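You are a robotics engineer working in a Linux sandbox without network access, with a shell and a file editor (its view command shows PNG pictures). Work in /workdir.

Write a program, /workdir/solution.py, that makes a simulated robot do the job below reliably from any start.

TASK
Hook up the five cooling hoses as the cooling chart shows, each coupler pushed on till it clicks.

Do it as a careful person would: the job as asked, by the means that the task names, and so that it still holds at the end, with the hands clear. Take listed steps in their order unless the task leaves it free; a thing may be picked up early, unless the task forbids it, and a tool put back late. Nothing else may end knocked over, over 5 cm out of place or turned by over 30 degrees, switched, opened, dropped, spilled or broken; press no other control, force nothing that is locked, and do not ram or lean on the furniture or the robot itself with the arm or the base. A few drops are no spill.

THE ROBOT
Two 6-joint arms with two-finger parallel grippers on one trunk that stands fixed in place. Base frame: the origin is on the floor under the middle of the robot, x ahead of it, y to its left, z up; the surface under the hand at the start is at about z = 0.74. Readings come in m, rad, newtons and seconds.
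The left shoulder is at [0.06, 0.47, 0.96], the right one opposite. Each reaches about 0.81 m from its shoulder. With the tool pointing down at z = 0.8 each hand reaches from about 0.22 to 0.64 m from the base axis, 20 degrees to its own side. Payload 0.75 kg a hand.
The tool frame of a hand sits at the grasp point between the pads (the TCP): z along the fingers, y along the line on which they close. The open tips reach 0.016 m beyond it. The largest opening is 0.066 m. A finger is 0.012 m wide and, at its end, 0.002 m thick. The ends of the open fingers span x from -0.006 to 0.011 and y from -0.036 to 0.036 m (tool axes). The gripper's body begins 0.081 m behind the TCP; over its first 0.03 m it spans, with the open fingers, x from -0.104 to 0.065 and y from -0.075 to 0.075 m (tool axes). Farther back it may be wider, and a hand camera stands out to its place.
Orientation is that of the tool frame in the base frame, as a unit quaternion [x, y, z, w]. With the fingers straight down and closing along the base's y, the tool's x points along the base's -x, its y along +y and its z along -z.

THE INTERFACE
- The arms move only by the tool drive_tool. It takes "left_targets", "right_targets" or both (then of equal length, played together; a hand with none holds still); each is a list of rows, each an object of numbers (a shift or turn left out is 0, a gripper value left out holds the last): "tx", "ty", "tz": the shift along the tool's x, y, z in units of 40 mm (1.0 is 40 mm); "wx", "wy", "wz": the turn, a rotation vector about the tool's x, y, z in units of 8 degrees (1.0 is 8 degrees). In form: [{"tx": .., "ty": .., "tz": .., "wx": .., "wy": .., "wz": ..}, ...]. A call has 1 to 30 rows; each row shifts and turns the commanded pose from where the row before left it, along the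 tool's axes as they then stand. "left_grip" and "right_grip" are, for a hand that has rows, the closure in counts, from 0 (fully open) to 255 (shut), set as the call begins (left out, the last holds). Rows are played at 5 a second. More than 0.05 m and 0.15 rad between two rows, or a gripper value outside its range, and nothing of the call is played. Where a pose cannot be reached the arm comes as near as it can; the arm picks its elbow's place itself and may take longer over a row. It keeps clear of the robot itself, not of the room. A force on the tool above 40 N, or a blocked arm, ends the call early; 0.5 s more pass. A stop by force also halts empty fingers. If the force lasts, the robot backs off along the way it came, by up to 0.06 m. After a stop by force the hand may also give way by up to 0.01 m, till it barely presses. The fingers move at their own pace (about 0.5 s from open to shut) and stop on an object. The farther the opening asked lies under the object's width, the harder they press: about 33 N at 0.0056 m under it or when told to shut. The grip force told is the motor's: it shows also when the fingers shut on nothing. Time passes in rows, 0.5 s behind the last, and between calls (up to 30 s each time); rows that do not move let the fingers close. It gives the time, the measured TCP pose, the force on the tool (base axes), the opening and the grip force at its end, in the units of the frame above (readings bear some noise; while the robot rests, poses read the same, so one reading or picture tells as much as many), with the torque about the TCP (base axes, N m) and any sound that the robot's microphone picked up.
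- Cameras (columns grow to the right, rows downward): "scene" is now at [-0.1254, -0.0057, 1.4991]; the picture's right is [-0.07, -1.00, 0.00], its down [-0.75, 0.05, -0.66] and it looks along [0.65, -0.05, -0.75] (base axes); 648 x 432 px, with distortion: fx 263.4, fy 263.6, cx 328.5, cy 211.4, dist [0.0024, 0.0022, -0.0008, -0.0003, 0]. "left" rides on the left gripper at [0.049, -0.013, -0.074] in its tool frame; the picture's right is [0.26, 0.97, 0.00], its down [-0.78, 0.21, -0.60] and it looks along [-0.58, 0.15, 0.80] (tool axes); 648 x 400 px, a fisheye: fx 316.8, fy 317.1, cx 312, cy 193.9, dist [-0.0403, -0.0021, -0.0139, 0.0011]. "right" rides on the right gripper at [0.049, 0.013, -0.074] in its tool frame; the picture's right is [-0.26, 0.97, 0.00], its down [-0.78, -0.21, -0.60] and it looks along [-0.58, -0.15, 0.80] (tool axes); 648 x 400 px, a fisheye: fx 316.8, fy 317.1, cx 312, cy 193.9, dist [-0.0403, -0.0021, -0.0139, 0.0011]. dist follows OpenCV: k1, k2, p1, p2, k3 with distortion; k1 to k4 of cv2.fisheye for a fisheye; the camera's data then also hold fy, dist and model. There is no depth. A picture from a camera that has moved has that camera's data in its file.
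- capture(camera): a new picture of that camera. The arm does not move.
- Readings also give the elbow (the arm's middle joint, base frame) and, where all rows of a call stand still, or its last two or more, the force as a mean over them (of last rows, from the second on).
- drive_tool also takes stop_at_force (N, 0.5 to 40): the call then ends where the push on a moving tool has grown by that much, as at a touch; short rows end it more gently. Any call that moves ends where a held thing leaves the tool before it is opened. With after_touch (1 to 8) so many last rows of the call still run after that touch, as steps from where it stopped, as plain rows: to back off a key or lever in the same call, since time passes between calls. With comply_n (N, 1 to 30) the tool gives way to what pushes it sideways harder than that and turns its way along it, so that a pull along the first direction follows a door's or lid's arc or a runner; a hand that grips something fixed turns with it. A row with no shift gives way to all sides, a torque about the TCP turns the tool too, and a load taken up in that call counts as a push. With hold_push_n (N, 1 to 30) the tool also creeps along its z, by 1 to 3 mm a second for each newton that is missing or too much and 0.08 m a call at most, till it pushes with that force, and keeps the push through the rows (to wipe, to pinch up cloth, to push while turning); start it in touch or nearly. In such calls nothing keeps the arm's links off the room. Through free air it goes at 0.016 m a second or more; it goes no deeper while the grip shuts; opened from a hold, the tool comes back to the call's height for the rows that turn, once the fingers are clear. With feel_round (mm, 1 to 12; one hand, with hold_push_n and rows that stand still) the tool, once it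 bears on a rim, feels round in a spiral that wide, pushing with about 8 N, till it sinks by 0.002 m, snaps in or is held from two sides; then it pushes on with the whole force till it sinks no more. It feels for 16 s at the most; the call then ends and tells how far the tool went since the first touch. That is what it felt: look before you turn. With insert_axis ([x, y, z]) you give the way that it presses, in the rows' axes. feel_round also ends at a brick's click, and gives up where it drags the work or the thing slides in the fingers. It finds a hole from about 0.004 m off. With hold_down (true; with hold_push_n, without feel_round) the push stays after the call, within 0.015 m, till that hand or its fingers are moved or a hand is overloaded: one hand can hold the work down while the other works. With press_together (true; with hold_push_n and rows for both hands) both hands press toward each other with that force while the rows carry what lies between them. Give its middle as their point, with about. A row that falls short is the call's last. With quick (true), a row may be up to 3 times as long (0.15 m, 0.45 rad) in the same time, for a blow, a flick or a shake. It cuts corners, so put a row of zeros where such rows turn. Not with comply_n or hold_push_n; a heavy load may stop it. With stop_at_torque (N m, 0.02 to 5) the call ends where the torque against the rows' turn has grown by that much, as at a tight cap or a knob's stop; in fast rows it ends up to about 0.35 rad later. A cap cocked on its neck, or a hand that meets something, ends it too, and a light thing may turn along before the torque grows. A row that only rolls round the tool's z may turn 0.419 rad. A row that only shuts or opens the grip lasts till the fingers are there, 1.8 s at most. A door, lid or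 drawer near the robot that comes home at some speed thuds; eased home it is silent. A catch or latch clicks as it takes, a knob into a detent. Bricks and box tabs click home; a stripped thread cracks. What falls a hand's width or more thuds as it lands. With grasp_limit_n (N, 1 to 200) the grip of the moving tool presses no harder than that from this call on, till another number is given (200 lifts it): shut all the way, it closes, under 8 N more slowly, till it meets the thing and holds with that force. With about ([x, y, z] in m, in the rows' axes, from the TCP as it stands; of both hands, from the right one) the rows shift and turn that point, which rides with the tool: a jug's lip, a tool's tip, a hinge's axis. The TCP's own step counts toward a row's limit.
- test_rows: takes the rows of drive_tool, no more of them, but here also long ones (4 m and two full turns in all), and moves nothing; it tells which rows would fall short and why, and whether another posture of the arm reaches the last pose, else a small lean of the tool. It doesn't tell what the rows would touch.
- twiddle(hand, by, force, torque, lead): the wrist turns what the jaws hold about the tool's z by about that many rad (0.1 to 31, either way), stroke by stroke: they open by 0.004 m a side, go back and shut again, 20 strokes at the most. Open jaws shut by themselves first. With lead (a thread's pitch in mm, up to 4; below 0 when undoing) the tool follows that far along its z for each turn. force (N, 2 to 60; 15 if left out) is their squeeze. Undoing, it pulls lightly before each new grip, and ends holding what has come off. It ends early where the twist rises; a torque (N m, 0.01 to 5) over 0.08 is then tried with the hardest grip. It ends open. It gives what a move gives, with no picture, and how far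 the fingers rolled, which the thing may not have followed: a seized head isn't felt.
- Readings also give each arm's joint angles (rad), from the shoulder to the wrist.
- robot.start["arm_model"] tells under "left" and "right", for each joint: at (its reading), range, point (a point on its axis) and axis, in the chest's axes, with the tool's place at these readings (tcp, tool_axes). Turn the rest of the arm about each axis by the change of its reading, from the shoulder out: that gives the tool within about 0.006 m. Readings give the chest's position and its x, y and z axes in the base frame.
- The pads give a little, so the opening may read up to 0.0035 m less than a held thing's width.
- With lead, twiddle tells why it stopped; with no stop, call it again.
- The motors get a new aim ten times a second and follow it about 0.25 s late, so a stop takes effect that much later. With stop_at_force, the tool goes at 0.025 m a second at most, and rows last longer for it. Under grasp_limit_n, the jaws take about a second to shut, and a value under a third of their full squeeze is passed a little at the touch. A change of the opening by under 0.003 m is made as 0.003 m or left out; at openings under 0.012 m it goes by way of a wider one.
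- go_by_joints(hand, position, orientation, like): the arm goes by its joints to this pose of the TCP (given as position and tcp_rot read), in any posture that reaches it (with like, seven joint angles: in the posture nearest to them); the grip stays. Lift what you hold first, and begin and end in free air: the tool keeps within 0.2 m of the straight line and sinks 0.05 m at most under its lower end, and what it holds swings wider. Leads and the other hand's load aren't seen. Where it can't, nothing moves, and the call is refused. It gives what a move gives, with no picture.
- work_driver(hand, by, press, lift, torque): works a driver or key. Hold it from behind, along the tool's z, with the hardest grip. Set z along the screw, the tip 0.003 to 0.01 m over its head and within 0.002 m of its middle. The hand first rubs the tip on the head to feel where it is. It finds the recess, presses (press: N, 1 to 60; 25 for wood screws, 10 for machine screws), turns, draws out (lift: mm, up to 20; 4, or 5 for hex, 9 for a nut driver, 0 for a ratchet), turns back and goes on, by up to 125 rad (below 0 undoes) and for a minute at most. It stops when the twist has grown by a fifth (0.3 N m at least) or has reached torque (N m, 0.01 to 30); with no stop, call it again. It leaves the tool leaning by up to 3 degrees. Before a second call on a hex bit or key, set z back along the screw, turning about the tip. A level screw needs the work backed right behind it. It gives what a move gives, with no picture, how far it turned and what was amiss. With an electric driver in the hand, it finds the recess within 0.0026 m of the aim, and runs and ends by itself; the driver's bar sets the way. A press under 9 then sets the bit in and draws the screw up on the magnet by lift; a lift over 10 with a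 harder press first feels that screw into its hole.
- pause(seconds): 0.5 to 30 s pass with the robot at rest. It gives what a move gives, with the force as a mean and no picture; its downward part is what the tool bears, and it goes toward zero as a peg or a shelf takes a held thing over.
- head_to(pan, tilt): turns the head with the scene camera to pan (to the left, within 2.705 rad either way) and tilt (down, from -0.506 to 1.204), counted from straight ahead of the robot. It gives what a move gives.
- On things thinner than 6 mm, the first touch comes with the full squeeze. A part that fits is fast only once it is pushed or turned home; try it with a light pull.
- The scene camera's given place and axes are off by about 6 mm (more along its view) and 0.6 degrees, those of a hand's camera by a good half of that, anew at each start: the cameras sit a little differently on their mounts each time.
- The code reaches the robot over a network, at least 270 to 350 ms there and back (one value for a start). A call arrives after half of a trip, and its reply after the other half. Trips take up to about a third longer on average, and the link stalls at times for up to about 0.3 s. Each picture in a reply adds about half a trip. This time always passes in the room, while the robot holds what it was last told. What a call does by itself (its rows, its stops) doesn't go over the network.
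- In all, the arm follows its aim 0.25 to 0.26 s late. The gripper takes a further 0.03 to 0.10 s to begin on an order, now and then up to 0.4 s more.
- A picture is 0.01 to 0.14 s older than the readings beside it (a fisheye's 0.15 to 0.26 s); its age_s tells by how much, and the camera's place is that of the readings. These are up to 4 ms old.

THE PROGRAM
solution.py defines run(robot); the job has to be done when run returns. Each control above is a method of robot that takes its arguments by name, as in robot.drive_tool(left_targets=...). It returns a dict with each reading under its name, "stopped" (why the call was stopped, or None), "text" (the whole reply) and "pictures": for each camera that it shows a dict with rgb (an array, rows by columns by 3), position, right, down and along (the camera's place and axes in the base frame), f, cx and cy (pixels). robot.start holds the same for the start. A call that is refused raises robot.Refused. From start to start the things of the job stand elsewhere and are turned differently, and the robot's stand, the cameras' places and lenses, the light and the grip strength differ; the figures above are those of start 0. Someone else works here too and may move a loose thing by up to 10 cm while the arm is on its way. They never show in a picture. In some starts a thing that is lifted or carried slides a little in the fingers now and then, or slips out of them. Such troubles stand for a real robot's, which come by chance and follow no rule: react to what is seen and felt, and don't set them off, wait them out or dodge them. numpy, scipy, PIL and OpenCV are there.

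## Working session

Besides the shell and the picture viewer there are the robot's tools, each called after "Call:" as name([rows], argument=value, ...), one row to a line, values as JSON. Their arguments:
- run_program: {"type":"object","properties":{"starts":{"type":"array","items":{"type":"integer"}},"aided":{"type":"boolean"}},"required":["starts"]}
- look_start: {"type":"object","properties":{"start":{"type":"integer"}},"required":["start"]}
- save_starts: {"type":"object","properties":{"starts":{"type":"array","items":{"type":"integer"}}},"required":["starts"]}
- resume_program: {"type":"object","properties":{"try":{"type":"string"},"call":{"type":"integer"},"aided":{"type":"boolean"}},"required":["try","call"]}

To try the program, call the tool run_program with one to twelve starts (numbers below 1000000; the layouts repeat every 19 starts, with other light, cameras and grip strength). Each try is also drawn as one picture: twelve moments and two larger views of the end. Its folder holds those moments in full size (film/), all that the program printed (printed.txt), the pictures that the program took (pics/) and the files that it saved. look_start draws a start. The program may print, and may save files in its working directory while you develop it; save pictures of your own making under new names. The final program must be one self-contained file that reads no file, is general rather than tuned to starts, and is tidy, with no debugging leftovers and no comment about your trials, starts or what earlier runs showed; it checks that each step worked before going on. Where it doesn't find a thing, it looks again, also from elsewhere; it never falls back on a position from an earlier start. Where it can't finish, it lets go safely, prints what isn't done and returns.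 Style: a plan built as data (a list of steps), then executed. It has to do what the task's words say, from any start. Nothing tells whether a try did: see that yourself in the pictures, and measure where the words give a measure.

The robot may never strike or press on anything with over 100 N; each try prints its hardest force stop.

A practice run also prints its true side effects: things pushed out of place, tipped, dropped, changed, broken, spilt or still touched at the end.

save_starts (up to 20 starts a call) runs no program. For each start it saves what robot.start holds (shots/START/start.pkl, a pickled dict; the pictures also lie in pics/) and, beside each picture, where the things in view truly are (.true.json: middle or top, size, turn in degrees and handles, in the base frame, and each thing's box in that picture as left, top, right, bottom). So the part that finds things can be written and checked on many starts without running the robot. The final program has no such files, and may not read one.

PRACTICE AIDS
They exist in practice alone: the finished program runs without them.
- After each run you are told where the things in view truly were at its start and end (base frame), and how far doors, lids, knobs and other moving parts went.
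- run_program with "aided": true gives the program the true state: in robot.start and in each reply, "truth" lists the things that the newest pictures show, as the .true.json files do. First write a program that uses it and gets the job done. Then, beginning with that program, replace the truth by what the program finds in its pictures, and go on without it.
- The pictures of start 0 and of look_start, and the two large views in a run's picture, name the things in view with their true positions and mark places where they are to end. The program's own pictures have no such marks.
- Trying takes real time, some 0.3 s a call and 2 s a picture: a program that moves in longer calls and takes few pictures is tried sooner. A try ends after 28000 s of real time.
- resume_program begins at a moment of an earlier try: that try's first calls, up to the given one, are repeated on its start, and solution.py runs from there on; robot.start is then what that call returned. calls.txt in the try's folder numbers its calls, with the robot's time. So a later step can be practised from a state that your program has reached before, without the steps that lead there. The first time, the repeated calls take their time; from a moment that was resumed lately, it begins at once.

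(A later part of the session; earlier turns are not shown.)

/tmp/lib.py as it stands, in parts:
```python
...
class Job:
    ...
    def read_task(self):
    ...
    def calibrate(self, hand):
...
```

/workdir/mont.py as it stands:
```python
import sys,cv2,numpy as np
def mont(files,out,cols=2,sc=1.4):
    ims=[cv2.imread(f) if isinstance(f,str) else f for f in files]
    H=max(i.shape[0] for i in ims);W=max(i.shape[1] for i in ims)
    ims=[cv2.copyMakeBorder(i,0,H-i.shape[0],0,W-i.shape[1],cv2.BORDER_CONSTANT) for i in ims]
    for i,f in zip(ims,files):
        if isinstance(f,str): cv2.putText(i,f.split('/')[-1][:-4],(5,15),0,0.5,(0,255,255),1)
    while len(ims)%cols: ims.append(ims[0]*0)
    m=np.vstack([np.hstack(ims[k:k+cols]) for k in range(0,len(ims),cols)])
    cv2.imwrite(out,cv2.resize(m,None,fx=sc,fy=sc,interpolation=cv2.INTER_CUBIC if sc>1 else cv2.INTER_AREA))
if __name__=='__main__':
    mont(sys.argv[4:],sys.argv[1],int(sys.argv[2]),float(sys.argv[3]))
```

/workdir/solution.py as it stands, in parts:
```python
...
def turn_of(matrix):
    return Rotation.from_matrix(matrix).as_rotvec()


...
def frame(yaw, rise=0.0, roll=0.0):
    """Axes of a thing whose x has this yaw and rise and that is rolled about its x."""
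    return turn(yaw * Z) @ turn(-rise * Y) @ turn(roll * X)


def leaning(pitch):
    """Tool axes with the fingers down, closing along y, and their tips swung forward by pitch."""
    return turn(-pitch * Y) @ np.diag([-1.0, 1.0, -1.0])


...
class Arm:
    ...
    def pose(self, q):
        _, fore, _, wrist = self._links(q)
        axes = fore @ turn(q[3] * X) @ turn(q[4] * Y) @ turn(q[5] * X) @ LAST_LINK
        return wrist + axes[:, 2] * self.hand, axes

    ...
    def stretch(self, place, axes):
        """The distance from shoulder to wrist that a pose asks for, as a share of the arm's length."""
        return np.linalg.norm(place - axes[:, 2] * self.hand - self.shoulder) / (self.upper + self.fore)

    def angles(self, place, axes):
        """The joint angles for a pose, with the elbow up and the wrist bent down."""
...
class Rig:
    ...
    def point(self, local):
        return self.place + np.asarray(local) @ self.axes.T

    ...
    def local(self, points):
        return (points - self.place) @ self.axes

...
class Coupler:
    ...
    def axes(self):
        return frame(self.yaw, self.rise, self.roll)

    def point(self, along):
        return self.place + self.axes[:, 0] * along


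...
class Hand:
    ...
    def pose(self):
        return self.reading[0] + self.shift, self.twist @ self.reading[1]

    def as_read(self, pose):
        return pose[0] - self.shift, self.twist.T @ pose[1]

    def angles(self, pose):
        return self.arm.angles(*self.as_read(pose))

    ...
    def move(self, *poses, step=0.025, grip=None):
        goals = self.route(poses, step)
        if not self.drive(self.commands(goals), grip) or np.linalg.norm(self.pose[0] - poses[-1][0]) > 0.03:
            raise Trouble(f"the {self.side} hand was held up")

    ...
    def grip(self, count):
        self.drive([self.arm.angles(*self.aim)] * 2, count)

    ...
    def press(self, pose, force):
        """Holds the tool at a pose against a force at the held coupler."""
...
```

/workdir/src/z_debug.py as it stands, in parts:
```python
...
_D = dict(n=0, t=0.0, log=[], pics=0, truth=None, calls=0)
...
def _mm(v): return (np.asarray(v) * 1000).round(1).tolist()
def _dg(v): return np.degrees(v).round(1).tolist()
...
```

```bash
cd /workdir; f(){ awk -v a=$2 -v b=$3 '{n=substr($1,2)+0} n>=a&&n<=b' runs/$1/dbg.txt | grep -v "settle\|survey\|move" | cut -c1-130; }; f 015_start5 48 134 | awk '!/press (2|4|9|11|14|18) /'; echo;  f 015_start5 148 200 | awk '!/press (2|4|9|11|14|18) /'; python3 mont.py v/a.png 2 0.7 runs/015_start4/d028_c.jpg runs/015_start4/d067_r.jpg runs/015_start5/d021_c.jpg runs/015_start5/d021_r.jpg
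```

```text
[48 80s p11] picked gap 0.0205
[48 80s p11] PLUG D [0. 0.]
[50 82s p12]   fit r[0.1, -0.6, -11.0] yaw0.6 rise3.1 roll-6.2 s0.56
[50 82s p12]   rig [0.9, -2.7, 0.9] [-1.0, -0.7, -0.8] 0.72
[52 85s p13]   fit r[0.3, -0.6, -11.2] yaw0.8 rise2.7 roll-6.2 s0.75
[52 85s p13]   rig [0.7, -1.6, -1.5] [-0.1, -0.0, -0.2] 0.67
[62 100s p13]     press 0 [-44.8, -2.1, -4.9] [-0.4, 0.6, -0.1] [-5.1, -0.8, 0.3] 0.0205
[63 101s p13]     press 0 [-44.6, -2.1, -4.9] [-0.4, 0.6, 0.0] [-8.2, -2.6, 1.4] 0.0205
[66 106s p13]     press 6 [-41.9, -2.3, -3.3] [-0.4, 0.6, 0.4] [-14.7, -1.2, 3.0] 0.0205
[67 107s p13]     press 3 [-41.8, -2.4, -3.7] [-0.5, 0.3, 0.1] [-1.6, 1.6, 2.7] 0.0205
[68 109s p13]     press 0 [-42.3, -1.8, -4.3] [-0.3, 0.4, 0.2] [-0.1, 0.7, -1.6] 0.0205
[69 110s p13] pushed False
[71 111s p14]   fit r[0.4, -0.5, -11.5] yaw0.6 rise4.5 roll-0.2 s0.73
[71 111s p14]   rig [-0.1, 0.1, -0.3] [-0.0, -0.1, 0.3] 0.65
[81 125s p14]     press 0 [-41.2, 1.8, 0.7] [-0.2, -0.1, 0.5] [-9.2, -2.4, 1.7] 0.0205
[82 126s p14]     press 0 [-39.5, 1.4, 0.5] [-0.3, 0.1, 0.2] [-9.8, -2.7, 1.5] 0.0205
[85 131s p14]     press 6 [-34.8, 1.4, -0.3] [-0.1, 0.1, 0.9] [-12.2, -0.9, -0.1] 0.0205
[87 134s p14]     press 12 [-33.4, 1.4, -0.4] [-0.1, 0.2, 1.1] [-23.4, -3.5, 0.3] 0.0205
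[89 137s p14]     press 16 [-32.2, 1.4, -0.7] [-0.5, 0.2, 0.9] [-30.9, -3.1, 1.4] 0.0205
[91 140s p14]     press 20 [-29.6, 1.8, -0.1] [-0.4, 0.1, 1.1] [-32.4, -4.0, -0.3] 0.0205
[92 141s p14]     press 22 [-28.6, 2.0, 0.0] [-0.5, -0.1, 1.3] [-26.6, -0.4, -0.7] 0.0205
[94 144s p14]     press 0 [-28.7, 1.5, 0.3] [-0.3, 0.2, 0.8] [-13.9, -3.3, 4.3] 0.0205
[95 146s p14] pushed False
[97 147s p15]   fit r[-3.3, -0.5, -12.7] yaw0.3 rise3.5 roll-1.5 s0.72
[97 147s p15]   rig [-0.1, -1.3, -0.4] [-0.1, -0.4, -0.1] 0.72
[105 159s p15]     press 0 [-43.4, 0.7, -0.8] [0.1, 0.1, 0.0] [-8.9, -3.2, 1.0] 0.0205
[106 160s p15]     press 0 [-42.9, 0.5, -0.5] [0.1, 0.1, 0.0] [-8.3, -0.8, 1.2] 0.0205
[109 165s p15]     press 6 [-41.4, 1.1, -0.4] [-0.1, 0.2, 0.4] [-19.7, -3.4, 3.5] 0.0205
[110 166s p15]     press 3 [-41.4, 1.1, -0.4] [-0.1, 0.2, 0.1] [-11.2, -2.4, 4.4] 0.0205
[111 168s p15]     press 0 [-41.5, 1.1, -0.5] [-0.1, 0.2, -0.1] [-3.0, -0.6, 1.3] 0.0205
[112 169s p15] pushed False
[114 170s p16]   fit r[-3.5, -0.5, -12.5] yaw0.2 rise3.3 roll-1.2 s0.79
[114 170s p16]   rig [-0.0, 0.6, 0.6] [-0.1, -0.1, -0.2] 0.62
[123 182s p16]     press 0 [-42.0, 0.7, 0.2] [-0.1, 0.2, 0.4] [-9.4, -1.9, 1.8] 0.0205
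[124 184s p16]     press 0 [-40.7, 0.8, 0.6] [-0.1, 0.2, 0.4] [-8.1, -2.6, 0.8] 0.0205
[127 188s p16]     press 6 [-35.2, 0.5, 1.2] [-0.6, 0.2, 0.4] [-13.7, -2.3, 2.2] 0.0205
[129 191s p16]     press 12 [-32.7, 1.1, 1.1] [-0.3, 0.2, 0.6] [-28.2, -4.5, 3.5] 0.0205
[131 194s p16]     press 16 [-32.1, 1.0, 0.7] [-0.6, 0.4, 0.7] [-25.1, -2.0, 2.7] 0.0205
[132 196s p16] HEARD snap
[134 199s p16]     press 0 [-28.5, 0.8, 0.6] [-0.5, 0.2, 0.4] [-4.3, -0.8, 3.6] 0.0205
[134 199s p16] pushed True

[148 223s p19] picked gap 0.0182
[148 223s p19] PLUG 4 [0.13 0.17]
[150 225s p20]   fit r[-1.6, -0.5, -7.7] yaw0.7 rise-3.4 roll-24.0 s0.50
[150 225s p20]   rig [1.2, 3.4, 2.0] [0.9, 0.7, -0.1] 0.72
[152 228s p21]   fit r[-1.8, -0.5, -7.5] yaw0.2 rise-4.0 roll-24.8 s0.67
[152 228s p21]   rig [0.3, 0.7, 0.6] [0.4, -0.2, 0.0] 0.68
[160 240s p21]     press 0 [-42.5, -0.1, -0.1] [-0.1, -0.0, -0.2] [-10.6, -8.9, 2.9] 0.0182
[161 241s p21]     press 0 [-42.1, -0.8, -0.2] [-0.2, 0.1, -0.2] [-10.2, -8.2, 1.6] 0.0182
[164 246s p21]     press 6 [-36.3, 2.1, 0.4] [0.0, -0.2, 0.4] [-15.5, -8.3, 0.5] 0.0182
[166 249s p21]     press 12 [-33.3, 2.1, 0.3] [-0.2, -0.8, 0.7] [-13.6, -0.6, -0.7] 0.0182
[168 252s p21]     press 16 [-32.3, 2.4, 0.1] [-0.4, -0.6, 0.7] [-24.0, -6.2, -0.1] 0.0182
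[170 255s p21]     press 20 [-30.7, 2.5, 0.2] [-0.2, -0.8, 0.8] [-24.9, -3.6, -0.5] 0.0182
[171 256s p21]     press 22 [-30.2, 2.6, 0.3] [-0.4, -1.1, 1.2] [-24.7, -1.3, -0.8] 0.0182
[173 259s p21]     press 0 [-29.9, 1.7, 0.8] [0.1, -0.4, 0.1] [-5.3, -4.4, 0.6] 0.0182
[174 261s p21] pushed False
[176 263s p22]   fit r[-3.6, -0.6, -7.7] yaw1.2 rise-6.1 roll-26.0 s0.71
[176 263s p22]   rig [-1.8, -1.5, -1.0] [-0.3, 0.2, 0.2] 0.7
[183 273s p22]     press 0 [-39.4, 0.1, -0.6] [-0.1, 0.3, -0.3] [-11.6, -9.3, 2.2] 0.0182
[184 275s p22]     press 0 [-39.2, 0.2, -0.7] [-0.1, 0.3, -0.3] [-10.1, -8.3, 2.1] 0.0182
[187 279s p22]     press 6 [-35.5, 0.5, -0.7] [-0.2, 0.2, 0.1] [-15.5, -9.1, 1.0] 0.0182
[189 282s p22]     press 12 [-33.8, 1.4, -1.0] [-0.6, 0.3, 0.5] [-22.1, -8.5, 2.5] 0.0182
[191 285s p22]     press 16 [-32.6, 1.3, -1.7] [-0.8, 0.1, 0.8] [-27.6, -8.5, 0.7] 0.0182
[193 288s p22]     press 20 [-29.5, 1.3, -0.7] [-1.0, -0.4, 1.0] [-28.4, -6.4, 0.1] 0.0182
[194 290s p22]     press 22 [-27.5, 1.2, -0.1] [-0.7, -0.7, 0.9] [-27.6, -5.9, -1.4] 0.0182
[196 292s p22]     press 0 [-27.3, 0.5, 0.4] [-0.4, 0.5, 0.0] [-13.7, -12.9, 2.8] 0.0182
[197 295s p22] pushed False
[199 296s p23]   fit r[-9.4, -0.5, -8.3] yaw1.1 rise-7.0 roll-27.9 s0.63
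[199 296s p23]   rig [0.1, 0.7, 0.4] [0.1, -0.0, 0.1] 0.7
```

View /workdir/v/a.png

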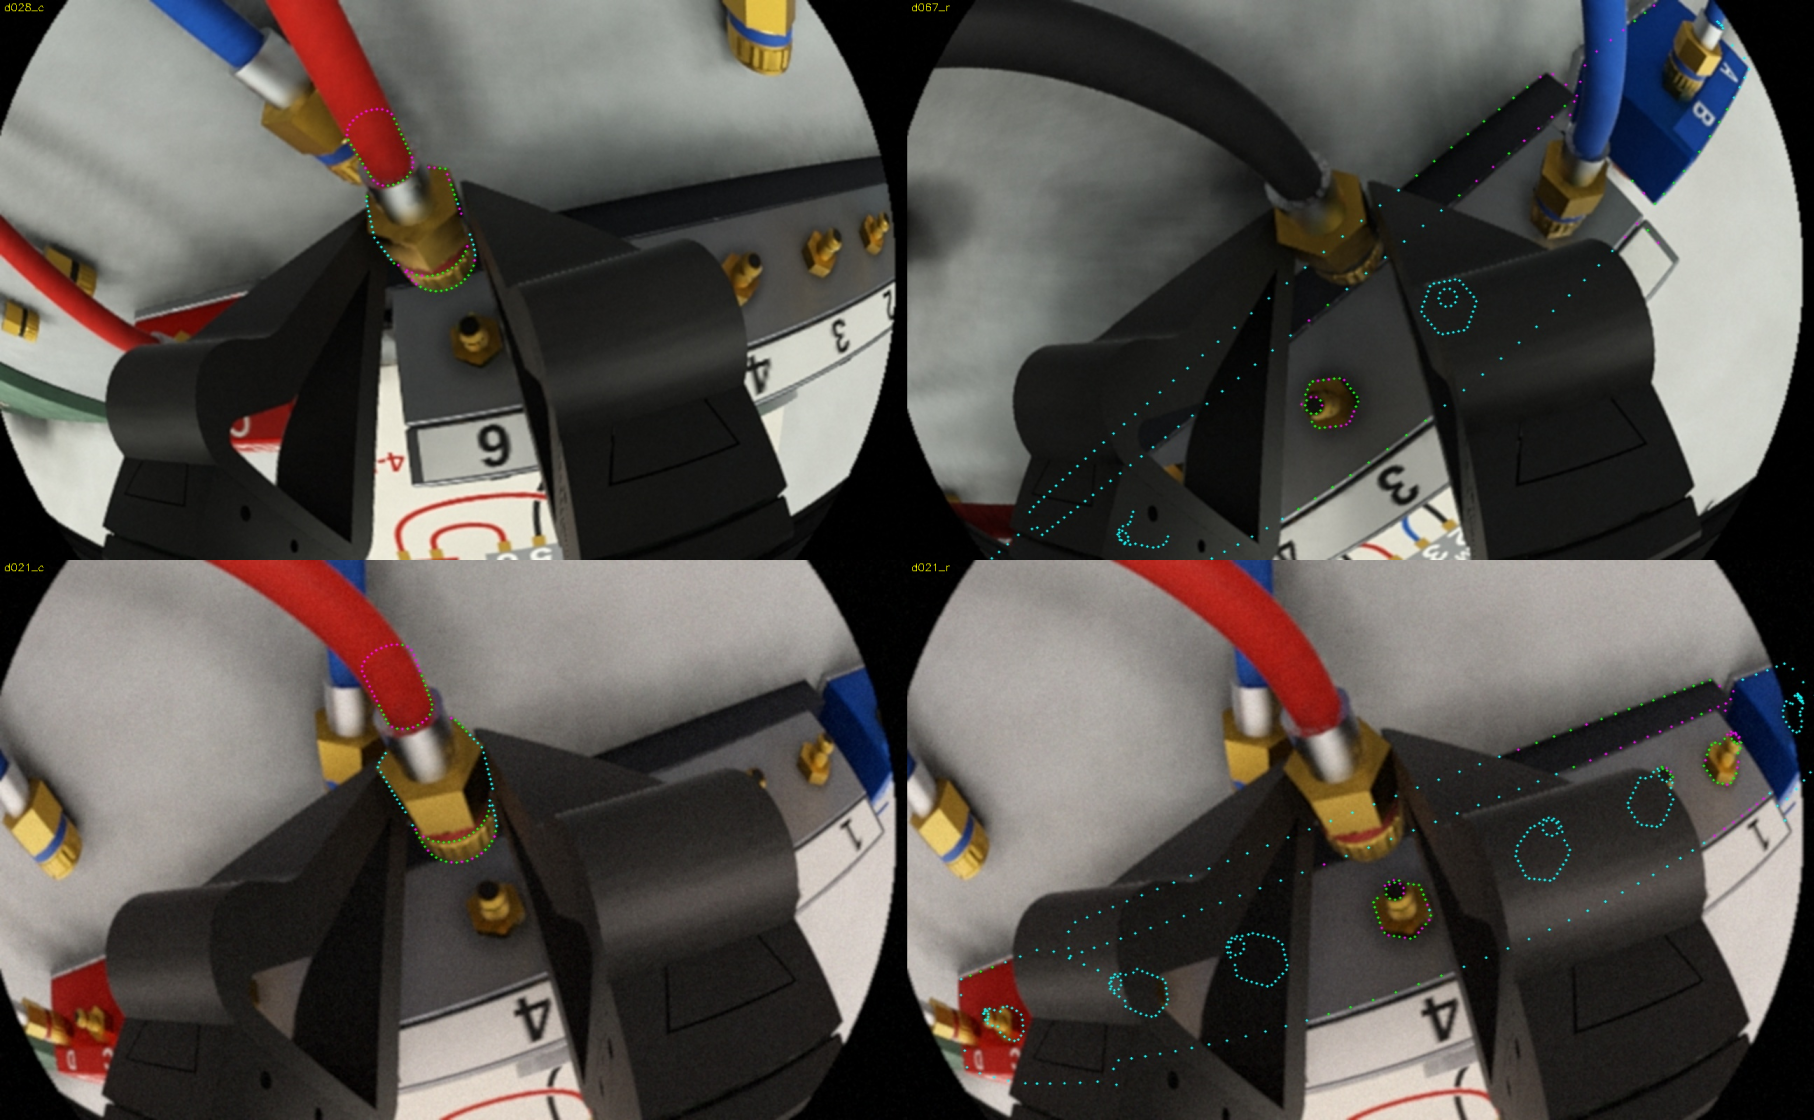

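```bash
cd /workdir; for s in 1 4 5; do grep -A1 "HEARD snap" runs/015_start$s/dbg.txt | grep press | awk '{printf "%s ",$5}'; echo; done
cat > x11.py <<'E'

def run(robot):
    job=Job(robot);job.read_task();h=job.hands[1];job.calibrate(h);rig=job.rig
    h.grip(255);h.held=Coupler(1,np.zeros(3),0.)
    for y,pitch,roll in ((0.0,.52,.2),(0.05,.6,.3),(-.1,.52,0)):
        h.pitch=pitch;axes=rig.axes@frame(0,0,roll)
        P=lambda d:(rig.point([d,y,.03]),axes@leaning(pitch))
        h.move((P(-.06)[0]+.03*Z,P(0)[1]),P(-.03),step=.02);h.move(P(-.004),step=.004)
        print('y',y,'stretch',round(h.arm.stretch(*h.as_read(P(-.008))),3),h.q)
        for F in (2,6,10,14,16,18,20,22,24,26,28,30,32):
            ok=h.press(P(rig.local(h.pose[0])[0]+.002),F*rig.axes[:,0])
            d=h.aim[0]-h.reading[0];r=_D['last']
            print(F,_mm(rig.local(h.pose[0])),round(np.linalg.norm(d)*1000),_dg(np.linalg.norm(turn_of(h.aim[1]@h.reading[1].T))),np.round((h.arm.angles(*h.aim)-h.q)*1000),round(h.arm.stretch(*h.aim),3),round(np.linalg.norm(r['right_wrist_force'])),(r['stopped'] or '')[:70])
            if not ok: break
        h.move(P(-.03),step=.01)
E
cat src/[a-y]_*.py x11.py src/z_debug.py > solution.py
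```

```text
20 20 20 
18 18 20 18 22 22 18 
18 18 22 22 20 20 
```

Call:
run_program(starts=[4], aided=true)

```text
start 4: the program ran to its end; ended at 36 s after 17 calls; force stops 0; side effects: none; picture: runs/018_start4/film.png
truly, at the start (base frame, m): blue hose middle [0.307, 0.284, 0.746]; blue hose coupler middle [0.385, 0.384, 0.75], turned -63.0 degrees; blue hose coupler middle [0.434, 0.287, 0.75], turned -63.0 degrees; blue hose middle [0.293, -0.093, 0.749]; blue hose coupler middle [0.403, -0.033, 0.75], turned -86.0 degrees; blue hose coupler middle [0.411, -0.14, 0.75], turned -87.0 degrees; black hose middle [0.333, -0.358, 0.746]; black hose coupler middle [0.437, -0.287, 0.75], turned -81.0 degrees; black hose coupler middle [0.454, -0.393, 0.75], turned -81.0 degrees; red hose middle [0.304, 0.089, 0.746]; red hose coupler middle [0.389, 0.183, 0.75], turned -67.0 degrees; red hose coupler middle [0.431, 0.083, 0.75], turned -67.0 degrees; red hose middle [0.307, -0.165, 0.746]; red hose coupler middle [0.409, -0.09, 0.75], turned -79.0 degrees; red hose coupler middle [0.429, -0.196, 0.75], turned -79.0 degrees
truly, at the end (base frame, m): blue hose middle [0.307, 0.284, 0.746]; blue hose coupler middle [0.385, 0.384, 0.75], turned -63.0 degrees; blue hose coupler middle [0.434, 0.287, 0.75], turned -63.0 degrees; blue hose middle [0.293, -0.093, 0.749]; blue hose coupler middle [0.403, -0.033, 0.75], turned -86.0 degrees; blue hose coupler middle [0.411, -0.14, 0.75], turned -87.0 degrees; black hose middle [0.333, -0.358, 0.746]; black hose coupler middle [0.437, -0.287, 0.75], turned -81.0 degrees; black hose coupler middle [0.454, -0.393, 0.75], turned -81.0 degrees; red hose middle [0.304, 0.089, 0.746];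 red hose coupler middle [0.389, 0.183, 0.75], turned -67.0 degrees; red hose coupler middle [0.431, 0.083, 0.75], turned -67.0 degrees; red hose middle [0.307, -0.165, 0.746]; red hose coupler middle [0.409, -0.09, 0.75], turned -79.0 degrees; red hose coupler middle [0.429, -0.196, 0.75], turned -79.0 degrees; cooling chart middle [0.772, -0.073, 0.873], turned -91.0 degrees
y 0.0 stretch 0.915 [ 0.901  1.012  1.005 -0.426  0.733  1.246]
^^^^^^^^^^^^^^
  File "solution.py", line 1211, in run
    ok=h.press(P(rig.local(h.pose[0])[0]+.002),F*rig.axes[:,0])
  File "solution.py", line 1246, in g
    if after: after(r, *a, **k)
              ~~~~~^^^^^^^^^^^^
  File "solution.py", line 1294, in <lambda>
    _wrap(Hand, "press", lambda r, h, p, f: _say("    press", round(np.linalg.norm(f)), _mm((h.load()[0] - _D["root"]) @ _D["rig"].axes), _miss(h, p)[1], _D["last"][h.side + "_wrist_force"], h.gap))
                                                                                                           ~~^^^^^^^^
KeyError: 'root'
```

```bash
cd /workdir && ls && cat build.sh && wc -l src/*
```

```text
ba1.py
build.sh
coupfit.py
data.py
dev.py
geo.py
kin.py
mont.py
montage.py
pics
plans.py
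rig.pkl
rigfit.py
runs
shapefit.py
shots
solution.py
src
start0
summ.py
t.py
t1.py
t2.py
t3.py
t4.py
t_scene.py
v
x1.py
x10.py
x11.py
x2.py
x3.py
x4.py
x5.py
x6.py
x7.py
x8.py
x9.py
xlib.py
zoom.py
#!/bin/bash
cd /workdir
if [ "$1" = final ]; then cat src/[a-y]_*.py > solution.py; else cat src/[a-z]_*.py > solution.py; fi
python3 -c "import solution" && wc -l solution.py
  118 src/a_core.py
   81 src/b_arm.py
  166 src/c_fit.py
  143 src/d_models.py
  114 src/e_plan.py
  128 src/f_scene.py
  196 src/g_hand.py
  254 src/h_job.py
   86 src/z_debug.py
 1286 total
```

```bash
cd /workdir && cat src/a_core.py src/b_arm.py src/c_fit.py
```

```text
"""Hooks up the five cooling hoses as the cooling chart shows."""
import itertools
from dataclasses import dataclass

import cv2
import numpy as np
from scipy.ndimage import map_coordinates
from scipy.optimize import least_squares
from scipy.spatial.transform import Rotation

X, Y, Z = np.eye(3)
TABLE = 0.74
SIDES = {"left": 1, "right": -1}


# ------------------------------------------------------------------ geometry

def turn(vector):
    """The rotation matrix of a rotation vector."""
    return cv2.Rodrigues(np.asarray(vector, float))[0]


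def turn_of(matrix):
    return Rotation.from_matrix(matrix).as_rotvec()


def unit(v):
    return v / np.linalg.norm(v, axis=-1, keepdims=True)


def wrap(angle):
    return (angle + np.pi) % (2 * np.pi) - np.pi


def heading(v):
    return np.arctan2(v[..., 1], v[..., 0])


def frame(yaw, rise=0.0, roll=0.0):
    """Axes of a thing whose x has this yaw and rise and that is rolled about its x."""
    return turn(yaw * Z) @ turn(-rise * Y) @ turn(roll * X)


def leaning(pitch):
    """Tool axes with the fingers down, closing along y, and their tips swung forward by pitch."""
    return turn(-pitch * Y) @ np.diag([-1.0, 1.0, -1.0])


class Camera:
    """A lens at a place; its axes are right, down and along."""

    def __init__(self, picture, place=None, axes=None):
        self.picture = picture
        if place is None:
            place = np.array(picture["position"], float)
            axes = np.array([picture[k] for k in ("right", "down", "along")], float).T
            axes = Rotation.from_matrix(axes).as_matrix()
        self.place, self.axes = place, axes
        self.f = np.array([picture["f"], picture.get("fy", picture["f"])])
        self.centre = np.array([picture["cx"], picture["cy"]])
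        self.k = np.array(picture.get("dist", np.zeros(5)))
        self.fisheye = picture.get("model") == "fisheye"

    def at(self, place, axes):
        return Camera(self.picture, place, axes)

    def _bend(self, t):
        k, t2 = self.k, t * t
        return 1 + t2 * (k[0] + t2 * (k[1] + t2 * (k[2] + t2 * k[3])))

    def _distort(self, x, y):
        k, r2 = self.k, x * x + y * y
        g = r2 * (k[0] + r2 * (k[1] + r2 * k[4]))
        return np.stack([x * g + 2 * k[2] * x * y + k[3] * (r2 + 2 * x * x),
                         y * g + 2 * k[3] * x * y + k[2] * (r2 + 2 * y * y)], -1)

    def pixel(self, points):
        q = (np.asarray(points, float) - self.place) @ self.axes
        if self.fisheye:
            r = np.hypot(q[..., 0], q[..., 1]) + 1e-12
            t = np.arctan2(r, q[..., 2])
            m = q[..., :2] * (t * self._bend(np.minimum(t, 1.2)) / r)[..., None]
        else:
            m = q[..., :2] / q[..., 2:]
            m = m + self._distort(m[..., 0], m[..., 1])
        return m * self.f + self.centre

    def ray(self, pixels):
        m = (np.asarray(pixels, float) - self.centre) / self.f
        if self.fisheye:
            t = d = np.linalg.norm(m, axis=-1, keepdims=True) + 1e-12
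            for _ in range(8):
                t = d / self._bend(np.minimum(t, 1.2))
            v = np.concatenate([m * np.sin(t) / d, np.cos(t)], -1)
        else:
            v = m
            for _ in range(5):
                v = m - self._distort(v[..., 0], v[..., 1])
            v = unit(np.concatenate([v, np.ones_like(v[..., :1])], -1))
        return v @ self.axes.T

    def on_level(self, pixels, z):
        v = self.ray(pixels)
        return self.place + v * (z - self.place[2]) / v[..., 2:]


def sample(image, pixels):
    """The image's values at a grid of pixels, interpolated."""
    p = np.asarray(pixels, np.float32)
    return cv2.remap(image, p[..., 0], p[..., 1], cv2.INTER_LINEAR)


def blur(image, sigma):
    return cv2.GaussianBlur(image, (0, 0), sigma)


def ramp(value, low, high):
    return np.clip((value - low) / (high - low), 0, 1)


# ---------------------------------------------------------------------- arms

JOINTS = [0, 1, 3, 4, 5, 6]
STIFFNESS = np.array([78.0, 200.0, 190.0, 40.0, 90.0, 25.0])    # N m per rad
LAST_LINK = np.array([-Z, Y, X]).T


class Arm:
    """Kinematics of one arm. Its angles are the readings, mirrored for the left arm."""

    def __init__(self, start, side):
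        model = start["arm_model"][side]
        _, shoulder, _, elbow, _, wrist, _ = np.array(model["point"])
        self.shoulder = shoulder + np.array(start["chest position"])
        self.upper = np.linalg.norm(elbow - shoulder)
        self.fore = np.linalg.norm(wrist - elbow)
        self.hand = np.linalg.norm(np.array(model["tcp"]) - wrist)
        forward = np.cross(model["axis"][1], Z)
        self.crank = np.arctan2((elbow - shoulder) @ forward, (elbow - shoulder)[2]) - model["at"][1]
        self.mirror = np.array([-SIDES[side], 1, 1, -SIDES[side], 1, -SIDES[side]])
        self.low, self.high = np.array(model["range"])[JOINTS].T

    def _links(self, q):
        waist = turn(q[0] * Z)
        fore = waist @ turn((q[1] + q[2] - np.pi / 2) * Y)
        elbow = self.shoulder + waist @ turn((q[1] + self.crank) * Y)[:, 2] * self.upper
        return waist, fore, elbow, elbow + fore[:, 0] * self.fore

    def pose(self, q):
        _, fore, _, wrist = self._links(q)
        axes = fore @ turn(q[3] * X) @ turn(q[4] * Y) @ turn(q[5] * X) @ LAST_LINK
        return wrist + axes[:, 2] * self.hand, axes

    def jacobian(self, q):
        waist, fore, elbow, wrist = self._links(q)
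        place, axes = self.pose(q)
        about = np.array([Z, waist[:, 1], waist[:, 1], fore[:, 0], fore @ turn(q[3] * X)[:, 1], axes[:, 2]])
        through = np.array([self.shoulder, self.shoulder, elbow, wrist, wrist, wrist])
        return np.vstack([np.cross(about, place - through).T, about.T])

    def stretch(self, place, axes):
        """The distance from shoulder to wrist that a pose asks for, as a share of the arm's length."""
        return np.linalg.norm(place - axes[:, 2] * self.hand - self.shoulder) / (self.upper + self.fore)

    def angles(self, place, axes):
        """The joint angles for a pose, with the elbow up and the wrist bent down."""
        wrist = place - axes[:, 2] * self.hand - self.shoulder
        a, b = self.upper, self.fore
        d = min(np.linalg.norm(wrist), a + b - 1e-6)
        lean = np.arctan2(np.hypot(*wrist[:2]), wrist[2]) - np.arccos((a * a + d * d - b * b) / (2 * a * d))
        bend = np.arccos(np.clip((d * d - a * a - b * b) / (2 * a * b), -1, 1))
        q = np.array([heading(wrist), lean - self.crank, bend + self.crank])
        m = self._links(q)[1].T @ axes @ LAST_LINK.T
        return np.r_[q, np.arctan2(m[1, 0], -m[2, 0]), np.arccos(np.clip(m[0, 0], -1, 1)), np.arctan2(m[0, 1], m[0, 2])]

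    def strain(self, poses):
        """How awkward a run of poses is: 0 if easy, infinite if out of reach, at a stop or with a straight wrist."""
        stretch = max(self.stretch(*pose) for pose in poses)
        if stretch > 0.985:
            return np.inf
        q = np.array([self.angles(*pose) for pose in poses])
        room = min((q - self.low).min(), (self.high - q).min())
        if room < 0.12 or q[:, 4].min() < 0.17 or np.abs(np.diff(q, axis=0)).max(initial=0) > 2:
            return np.inf
        return (3 * ramp(stretch, 0.94, 0.985) ** 2 + 2 * ramp(q[:, 4].min(), 0.45, 0.17) ** 2
                + ramp(room, 0.4, 0.12) ** 2)

    def play(self, q):
        """How far each joint sags under the arm's weight, and how far friction holds it back (rad)."""
        lever = -self.jacobian(q)[2]
        sag = lever * [0, 0.041, 0.026, 0.045, 0.031, 0]
        return sag, [0.0046, 0.0028, 0.0034, 0.0044, 0.0022, 0.0047] + np.abs(lever) * [0, 0.0224, 0.0168, 0, 0.018, 0]


def between(a, b, step=0.03, swing=0.12, least=1):
    """Poses along the straight way from pose a to pose b."""
    r = turn_of(a[1].T @ b[1])
    n = int(max(least, np.ceil(np.linalg.norm(b[0] - a[0]) / step), np.ceil(np.linalg.norm(r) / swing)))
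    return [(a[0] + (b[0] - a[0]) * t, a[1] @ turn(r * t)) for t in np.arange(1, n + 1) / n]


# ------------------------------------------------- fitting solids to pictures

BRASS, BLUE, RED, BLACK, WHITE = range(5)
COLOURS = {"blue": BLUE, "red": RED, "black": BLACK}


class View:
    """A picture, split into one channel for each colour that matters."""

    def __init__(self, picture):
        self.camera = Camera(picture)
        rgb = blur(np.asarray(picture["rgb"], np.float32), 0.6)
        top, low = rgb.max(2), rgb.min(2)
        grey = (top - low < 0.2 * top) & (top > 0.55 * np.percentile(top, 97))
        white = np.median(rgb[grey], axis=0) if grey.sum() > 100 else np.full(3, 180.0)
        self.rgb = rgb = (rgb / white).astype(np.float32)
        r, g, b = np.moveaxis(rgb, 2, 0)
        total = r + g + b + 0.15
        light = np.log(rgb.max(2) + 0.12) / 1.3
        self.channels = np.stack([np.clip((np.minimum(r, g) - b) / total / 0.27, 0, 1),
                                  np.clip((b - r) / total / 0.45, 0, 1),
                                  np.clip(((r - g) / total - 0.15) / 0.4, 0, 1),
                                  -light, light], -1).astype(np.float32)
        self.clear = np.ones(top.shape, np.float32)
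        if self.camera.fisheye:
            v, u = np.indices(top.shape)
            self.clear[np.hypot(u - self.camera.centre[0], v - self.camera.centre[1]) > 0.96 * self.camera.f[0]] = 0

    def hide(self, camera, parts, margin=3):
        """Marks the pixels that these solids cover as telling nothing."""
        for corners, _ in parts:
            rim = corners[hull(corners, camera.place, corners.mean(0) - camera.place)[0]]
            rim = np.linspace(rim, np.roll(rim, -1, 0), 8, endpoint=False, axis=1).reshape(-1, 3)
            rim = np.round(camera.pixel(rim)).astype(np.int32)
            cv2.fillPoly(self.clear, [rim], 0)
            cv2.polylines(self.clear, [rim], True, 0, 2 * margin + 1)

    def at(self, pixels, kinds):
        """Each pixel's value in its own channel, and whether it can be seen."""
        u, v = pixels[..., 0], pixels[..., 1]
        kinds = np.broadcast_to(kinds, u.shape)
        return (map_coordinates(self.channels, [v, u, kinds], order=1, mode="nearest"),
                map_coordinates(self.clear, [v, u], order=0))

    def edges(self, pixels, outward, kinds, reach):
        """Looks along the normals for the place where each colour ends."""
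        s = np.arange(-reach - 1.5, reach + 1.6, 0.5)
        grid = pixels[:, None] + outward[:, None] * s[:, None]
        value, clear = self.at(grid, kinds[:, None])
        colour = sample(self.rgb, grid)
        drop = (value[:, :-6] - value[:, 6:]) * clear[:, :-6] * clear[:, 6:]
        steep = np.linalg.norm(colour[:, 2:-4] - colour[:, 4:-2], axis=-1)
        score = np.maximum(drop, 0) ** 2 * steep ** 0.7
        s = s[3:-3]
        row = np.arange(len(pixels))
        best = np.clip(np.argmax(score * np.exp(-(s / reach) ** 2), 1), 1, len(s) - 2)
        a, b, c = (score[row, best + i] for i in (-1, 0, 1))
        peak = (b >= a) & (b >= c)
        offset = s[best] + 0.25 * (a - c) / np.minimum(a - 2 * b + c, -1e-9) * peak
        return offset, ramp(drop[row, best], 0.06, 0.25) * peak, clear[:, len(s) // 2 + 3]


def prism(x0, x1, r0, r1=None, sides=20, phase=0.0, at=(0, 0, 0)):
    a = phase + np.arange(sides) * 2 * np.pi / sides
    return np.vstack([np.c_[np.full(sides, x), r * np.cos(a), r * np.sin(a)]
                      for x, r in ((x0, r0), (x1, r1 or r0))]) + at


def box(xs, ys, zs):
    return np.array(list(itertools.product(xs, ys, zs)))


def flatten(points, eye, toward):
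    """Where points appear from eye on a plane across toward."""
    w = unit(np.asarray(toward, float))
    u = unit(np.cross(w, np.eye(3)[np.argmin(np.abs(w))]))
    d = points - eye
    return np.stack([d @ u, d @ np.cross(w, u)], -1) / np.maximum(d @ w, 1e-4)[..., None]


def hull(corners, eye, toward):
    flat = flatten(corners, eye, toward)
    order = cv2.convexHull((flat * 1000).astype(np.float32), returnPoints=False).ravel()
    return order, flat[order]


def outline(parts, eye, toward, spacing):
    """Points on the visible outlines of convex solids that are listed from near to far.

    Gives for each point its place, a second one along the outline, its colour and its solid.
    """
    rims = [hull(corners, eye, toward) for corners, _ in parts]
    found = []
    for i, ((corners, kind), (order, _)) in enumerate(zip(parts, rims)):
        if kind is None:
            continue
        rim = corners[np.r_[order, order[0]]]
        run = np.r_[0, np.cumsum(np.linalg.norm(np.diff(unit(rim - eye), axis=0), axis=1) + 1e-9)]
        marks = np.linspace(0, run[-1], 2 * max(8, int(run[-1] / spacing)) + 1)[1::2]
        k = np.searchsorted(run, marks) - 1
        along = rim[k + 1] - rim[k]
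        points = rim[k] + along * ((marks - run[k]) / np.diff(run)[k])[:, None]
        found.append((points, points + 1e-4 * unit(along), np.full(len(k), kind), np.full(len(k), i)))
    points, ahead, kinds, owner = map(np.concatenate, zip(*found))
    flat, shown = flatten(points, eye, toward), np.ones(len(points), bool)
    for i, ((_, kind), (_, rim)) in enumerate(zip(parts, rims)):
        side = unit(np.roll(rim, -1, 0) - rim)
        d = flat[:, None] - rim
        inside = (side[:, 0] * d[..., 1] - side[:, 1] * d[..., 0]).min(1) > -0.003
        shown &= ~(inside & ((owner > i) | ((owner < i) & (kinds == kind))))
    return points[shown], ahead[shown], kinds[shown], owner[shown]


def normals(camera, points, ahead):
    pixels = camera.pixel(points)
    t = unit(camera.pixel(ahead) - pixels)
    return pixels, np.stack([t[..., 1], -t[..., 0]], -1)


@dataclass
class Fit:
    x: np.ndarray            # the parameters
    information: np.ndarray  # their inverse covariance
    support: np.ndarray      # for each outline point in view, how well the picture bears it out
    owner: np.ndarray        # and the solid that it belongs to

    def share(self, solids=None):
        s = self.support if solids is None else self.support[np.isin(self.owner, solids)]
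        return s.sum() / max(len(s), 8)


def fit(view, camera_of, outline_of, x, mean, information, reaches, noise=1.5):
    """Moves a model till its outline lies on the picture's edges.

    camera_of(x) is the camera in the model's frame; mean and information are what is known of x.
    """
    x = np.array(x, float)
    for reach in reaches:
        camera = camera_of(x)
        points, ahead, kinds, owner = outline_of(camera.place)
        pixels, outward = normals(camera, points, ahead)
        offset, strength, clear = view.edges(pixels, outward, kinds, reach)
        slope = np.stack([((camera_of(x + 1e-5 * e).pixel(points) - pixels) * outward).sum(1) / 1e-5
                          for e in np.eye(len(x))], 1)
        step, width = np.zeros(len(x)), 0.3 + 0.25 * reach
        for _ in range(6):
            agree = strength / (1 + ((offset - slope @ step) / width) ** 2) ** 2
            weighted = slope.T * agree / max(noise, width) ** 2
            total = weighted @ slope + information
            step = np.linalg.solve(total, weighted @ offset + information @ (mean - x))
        x = x + step
    support = strength / (1 + ((offset - slope @ step) / 1.5) ** 4)
    return Fit(x, total, support[clear > 0], owner[clear > 0])


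def known(*spreads):
    return np.diag(1 / np.square(spreads))


def contrast(view, camera, points, ahead, kinds, gap):
    """For each of many placings of an outline, how much more of its colour it has inside than outside."""
    pixels, outward = normals(camera, points, ahead)
    (inner, a), (outer, b) = (view.at(pixels + outward * gap * s, kinds) for s in (-1, 1))
    return (np.clip(inner - outer, -0.6, 0.6) * a * b).mean(-1)
```

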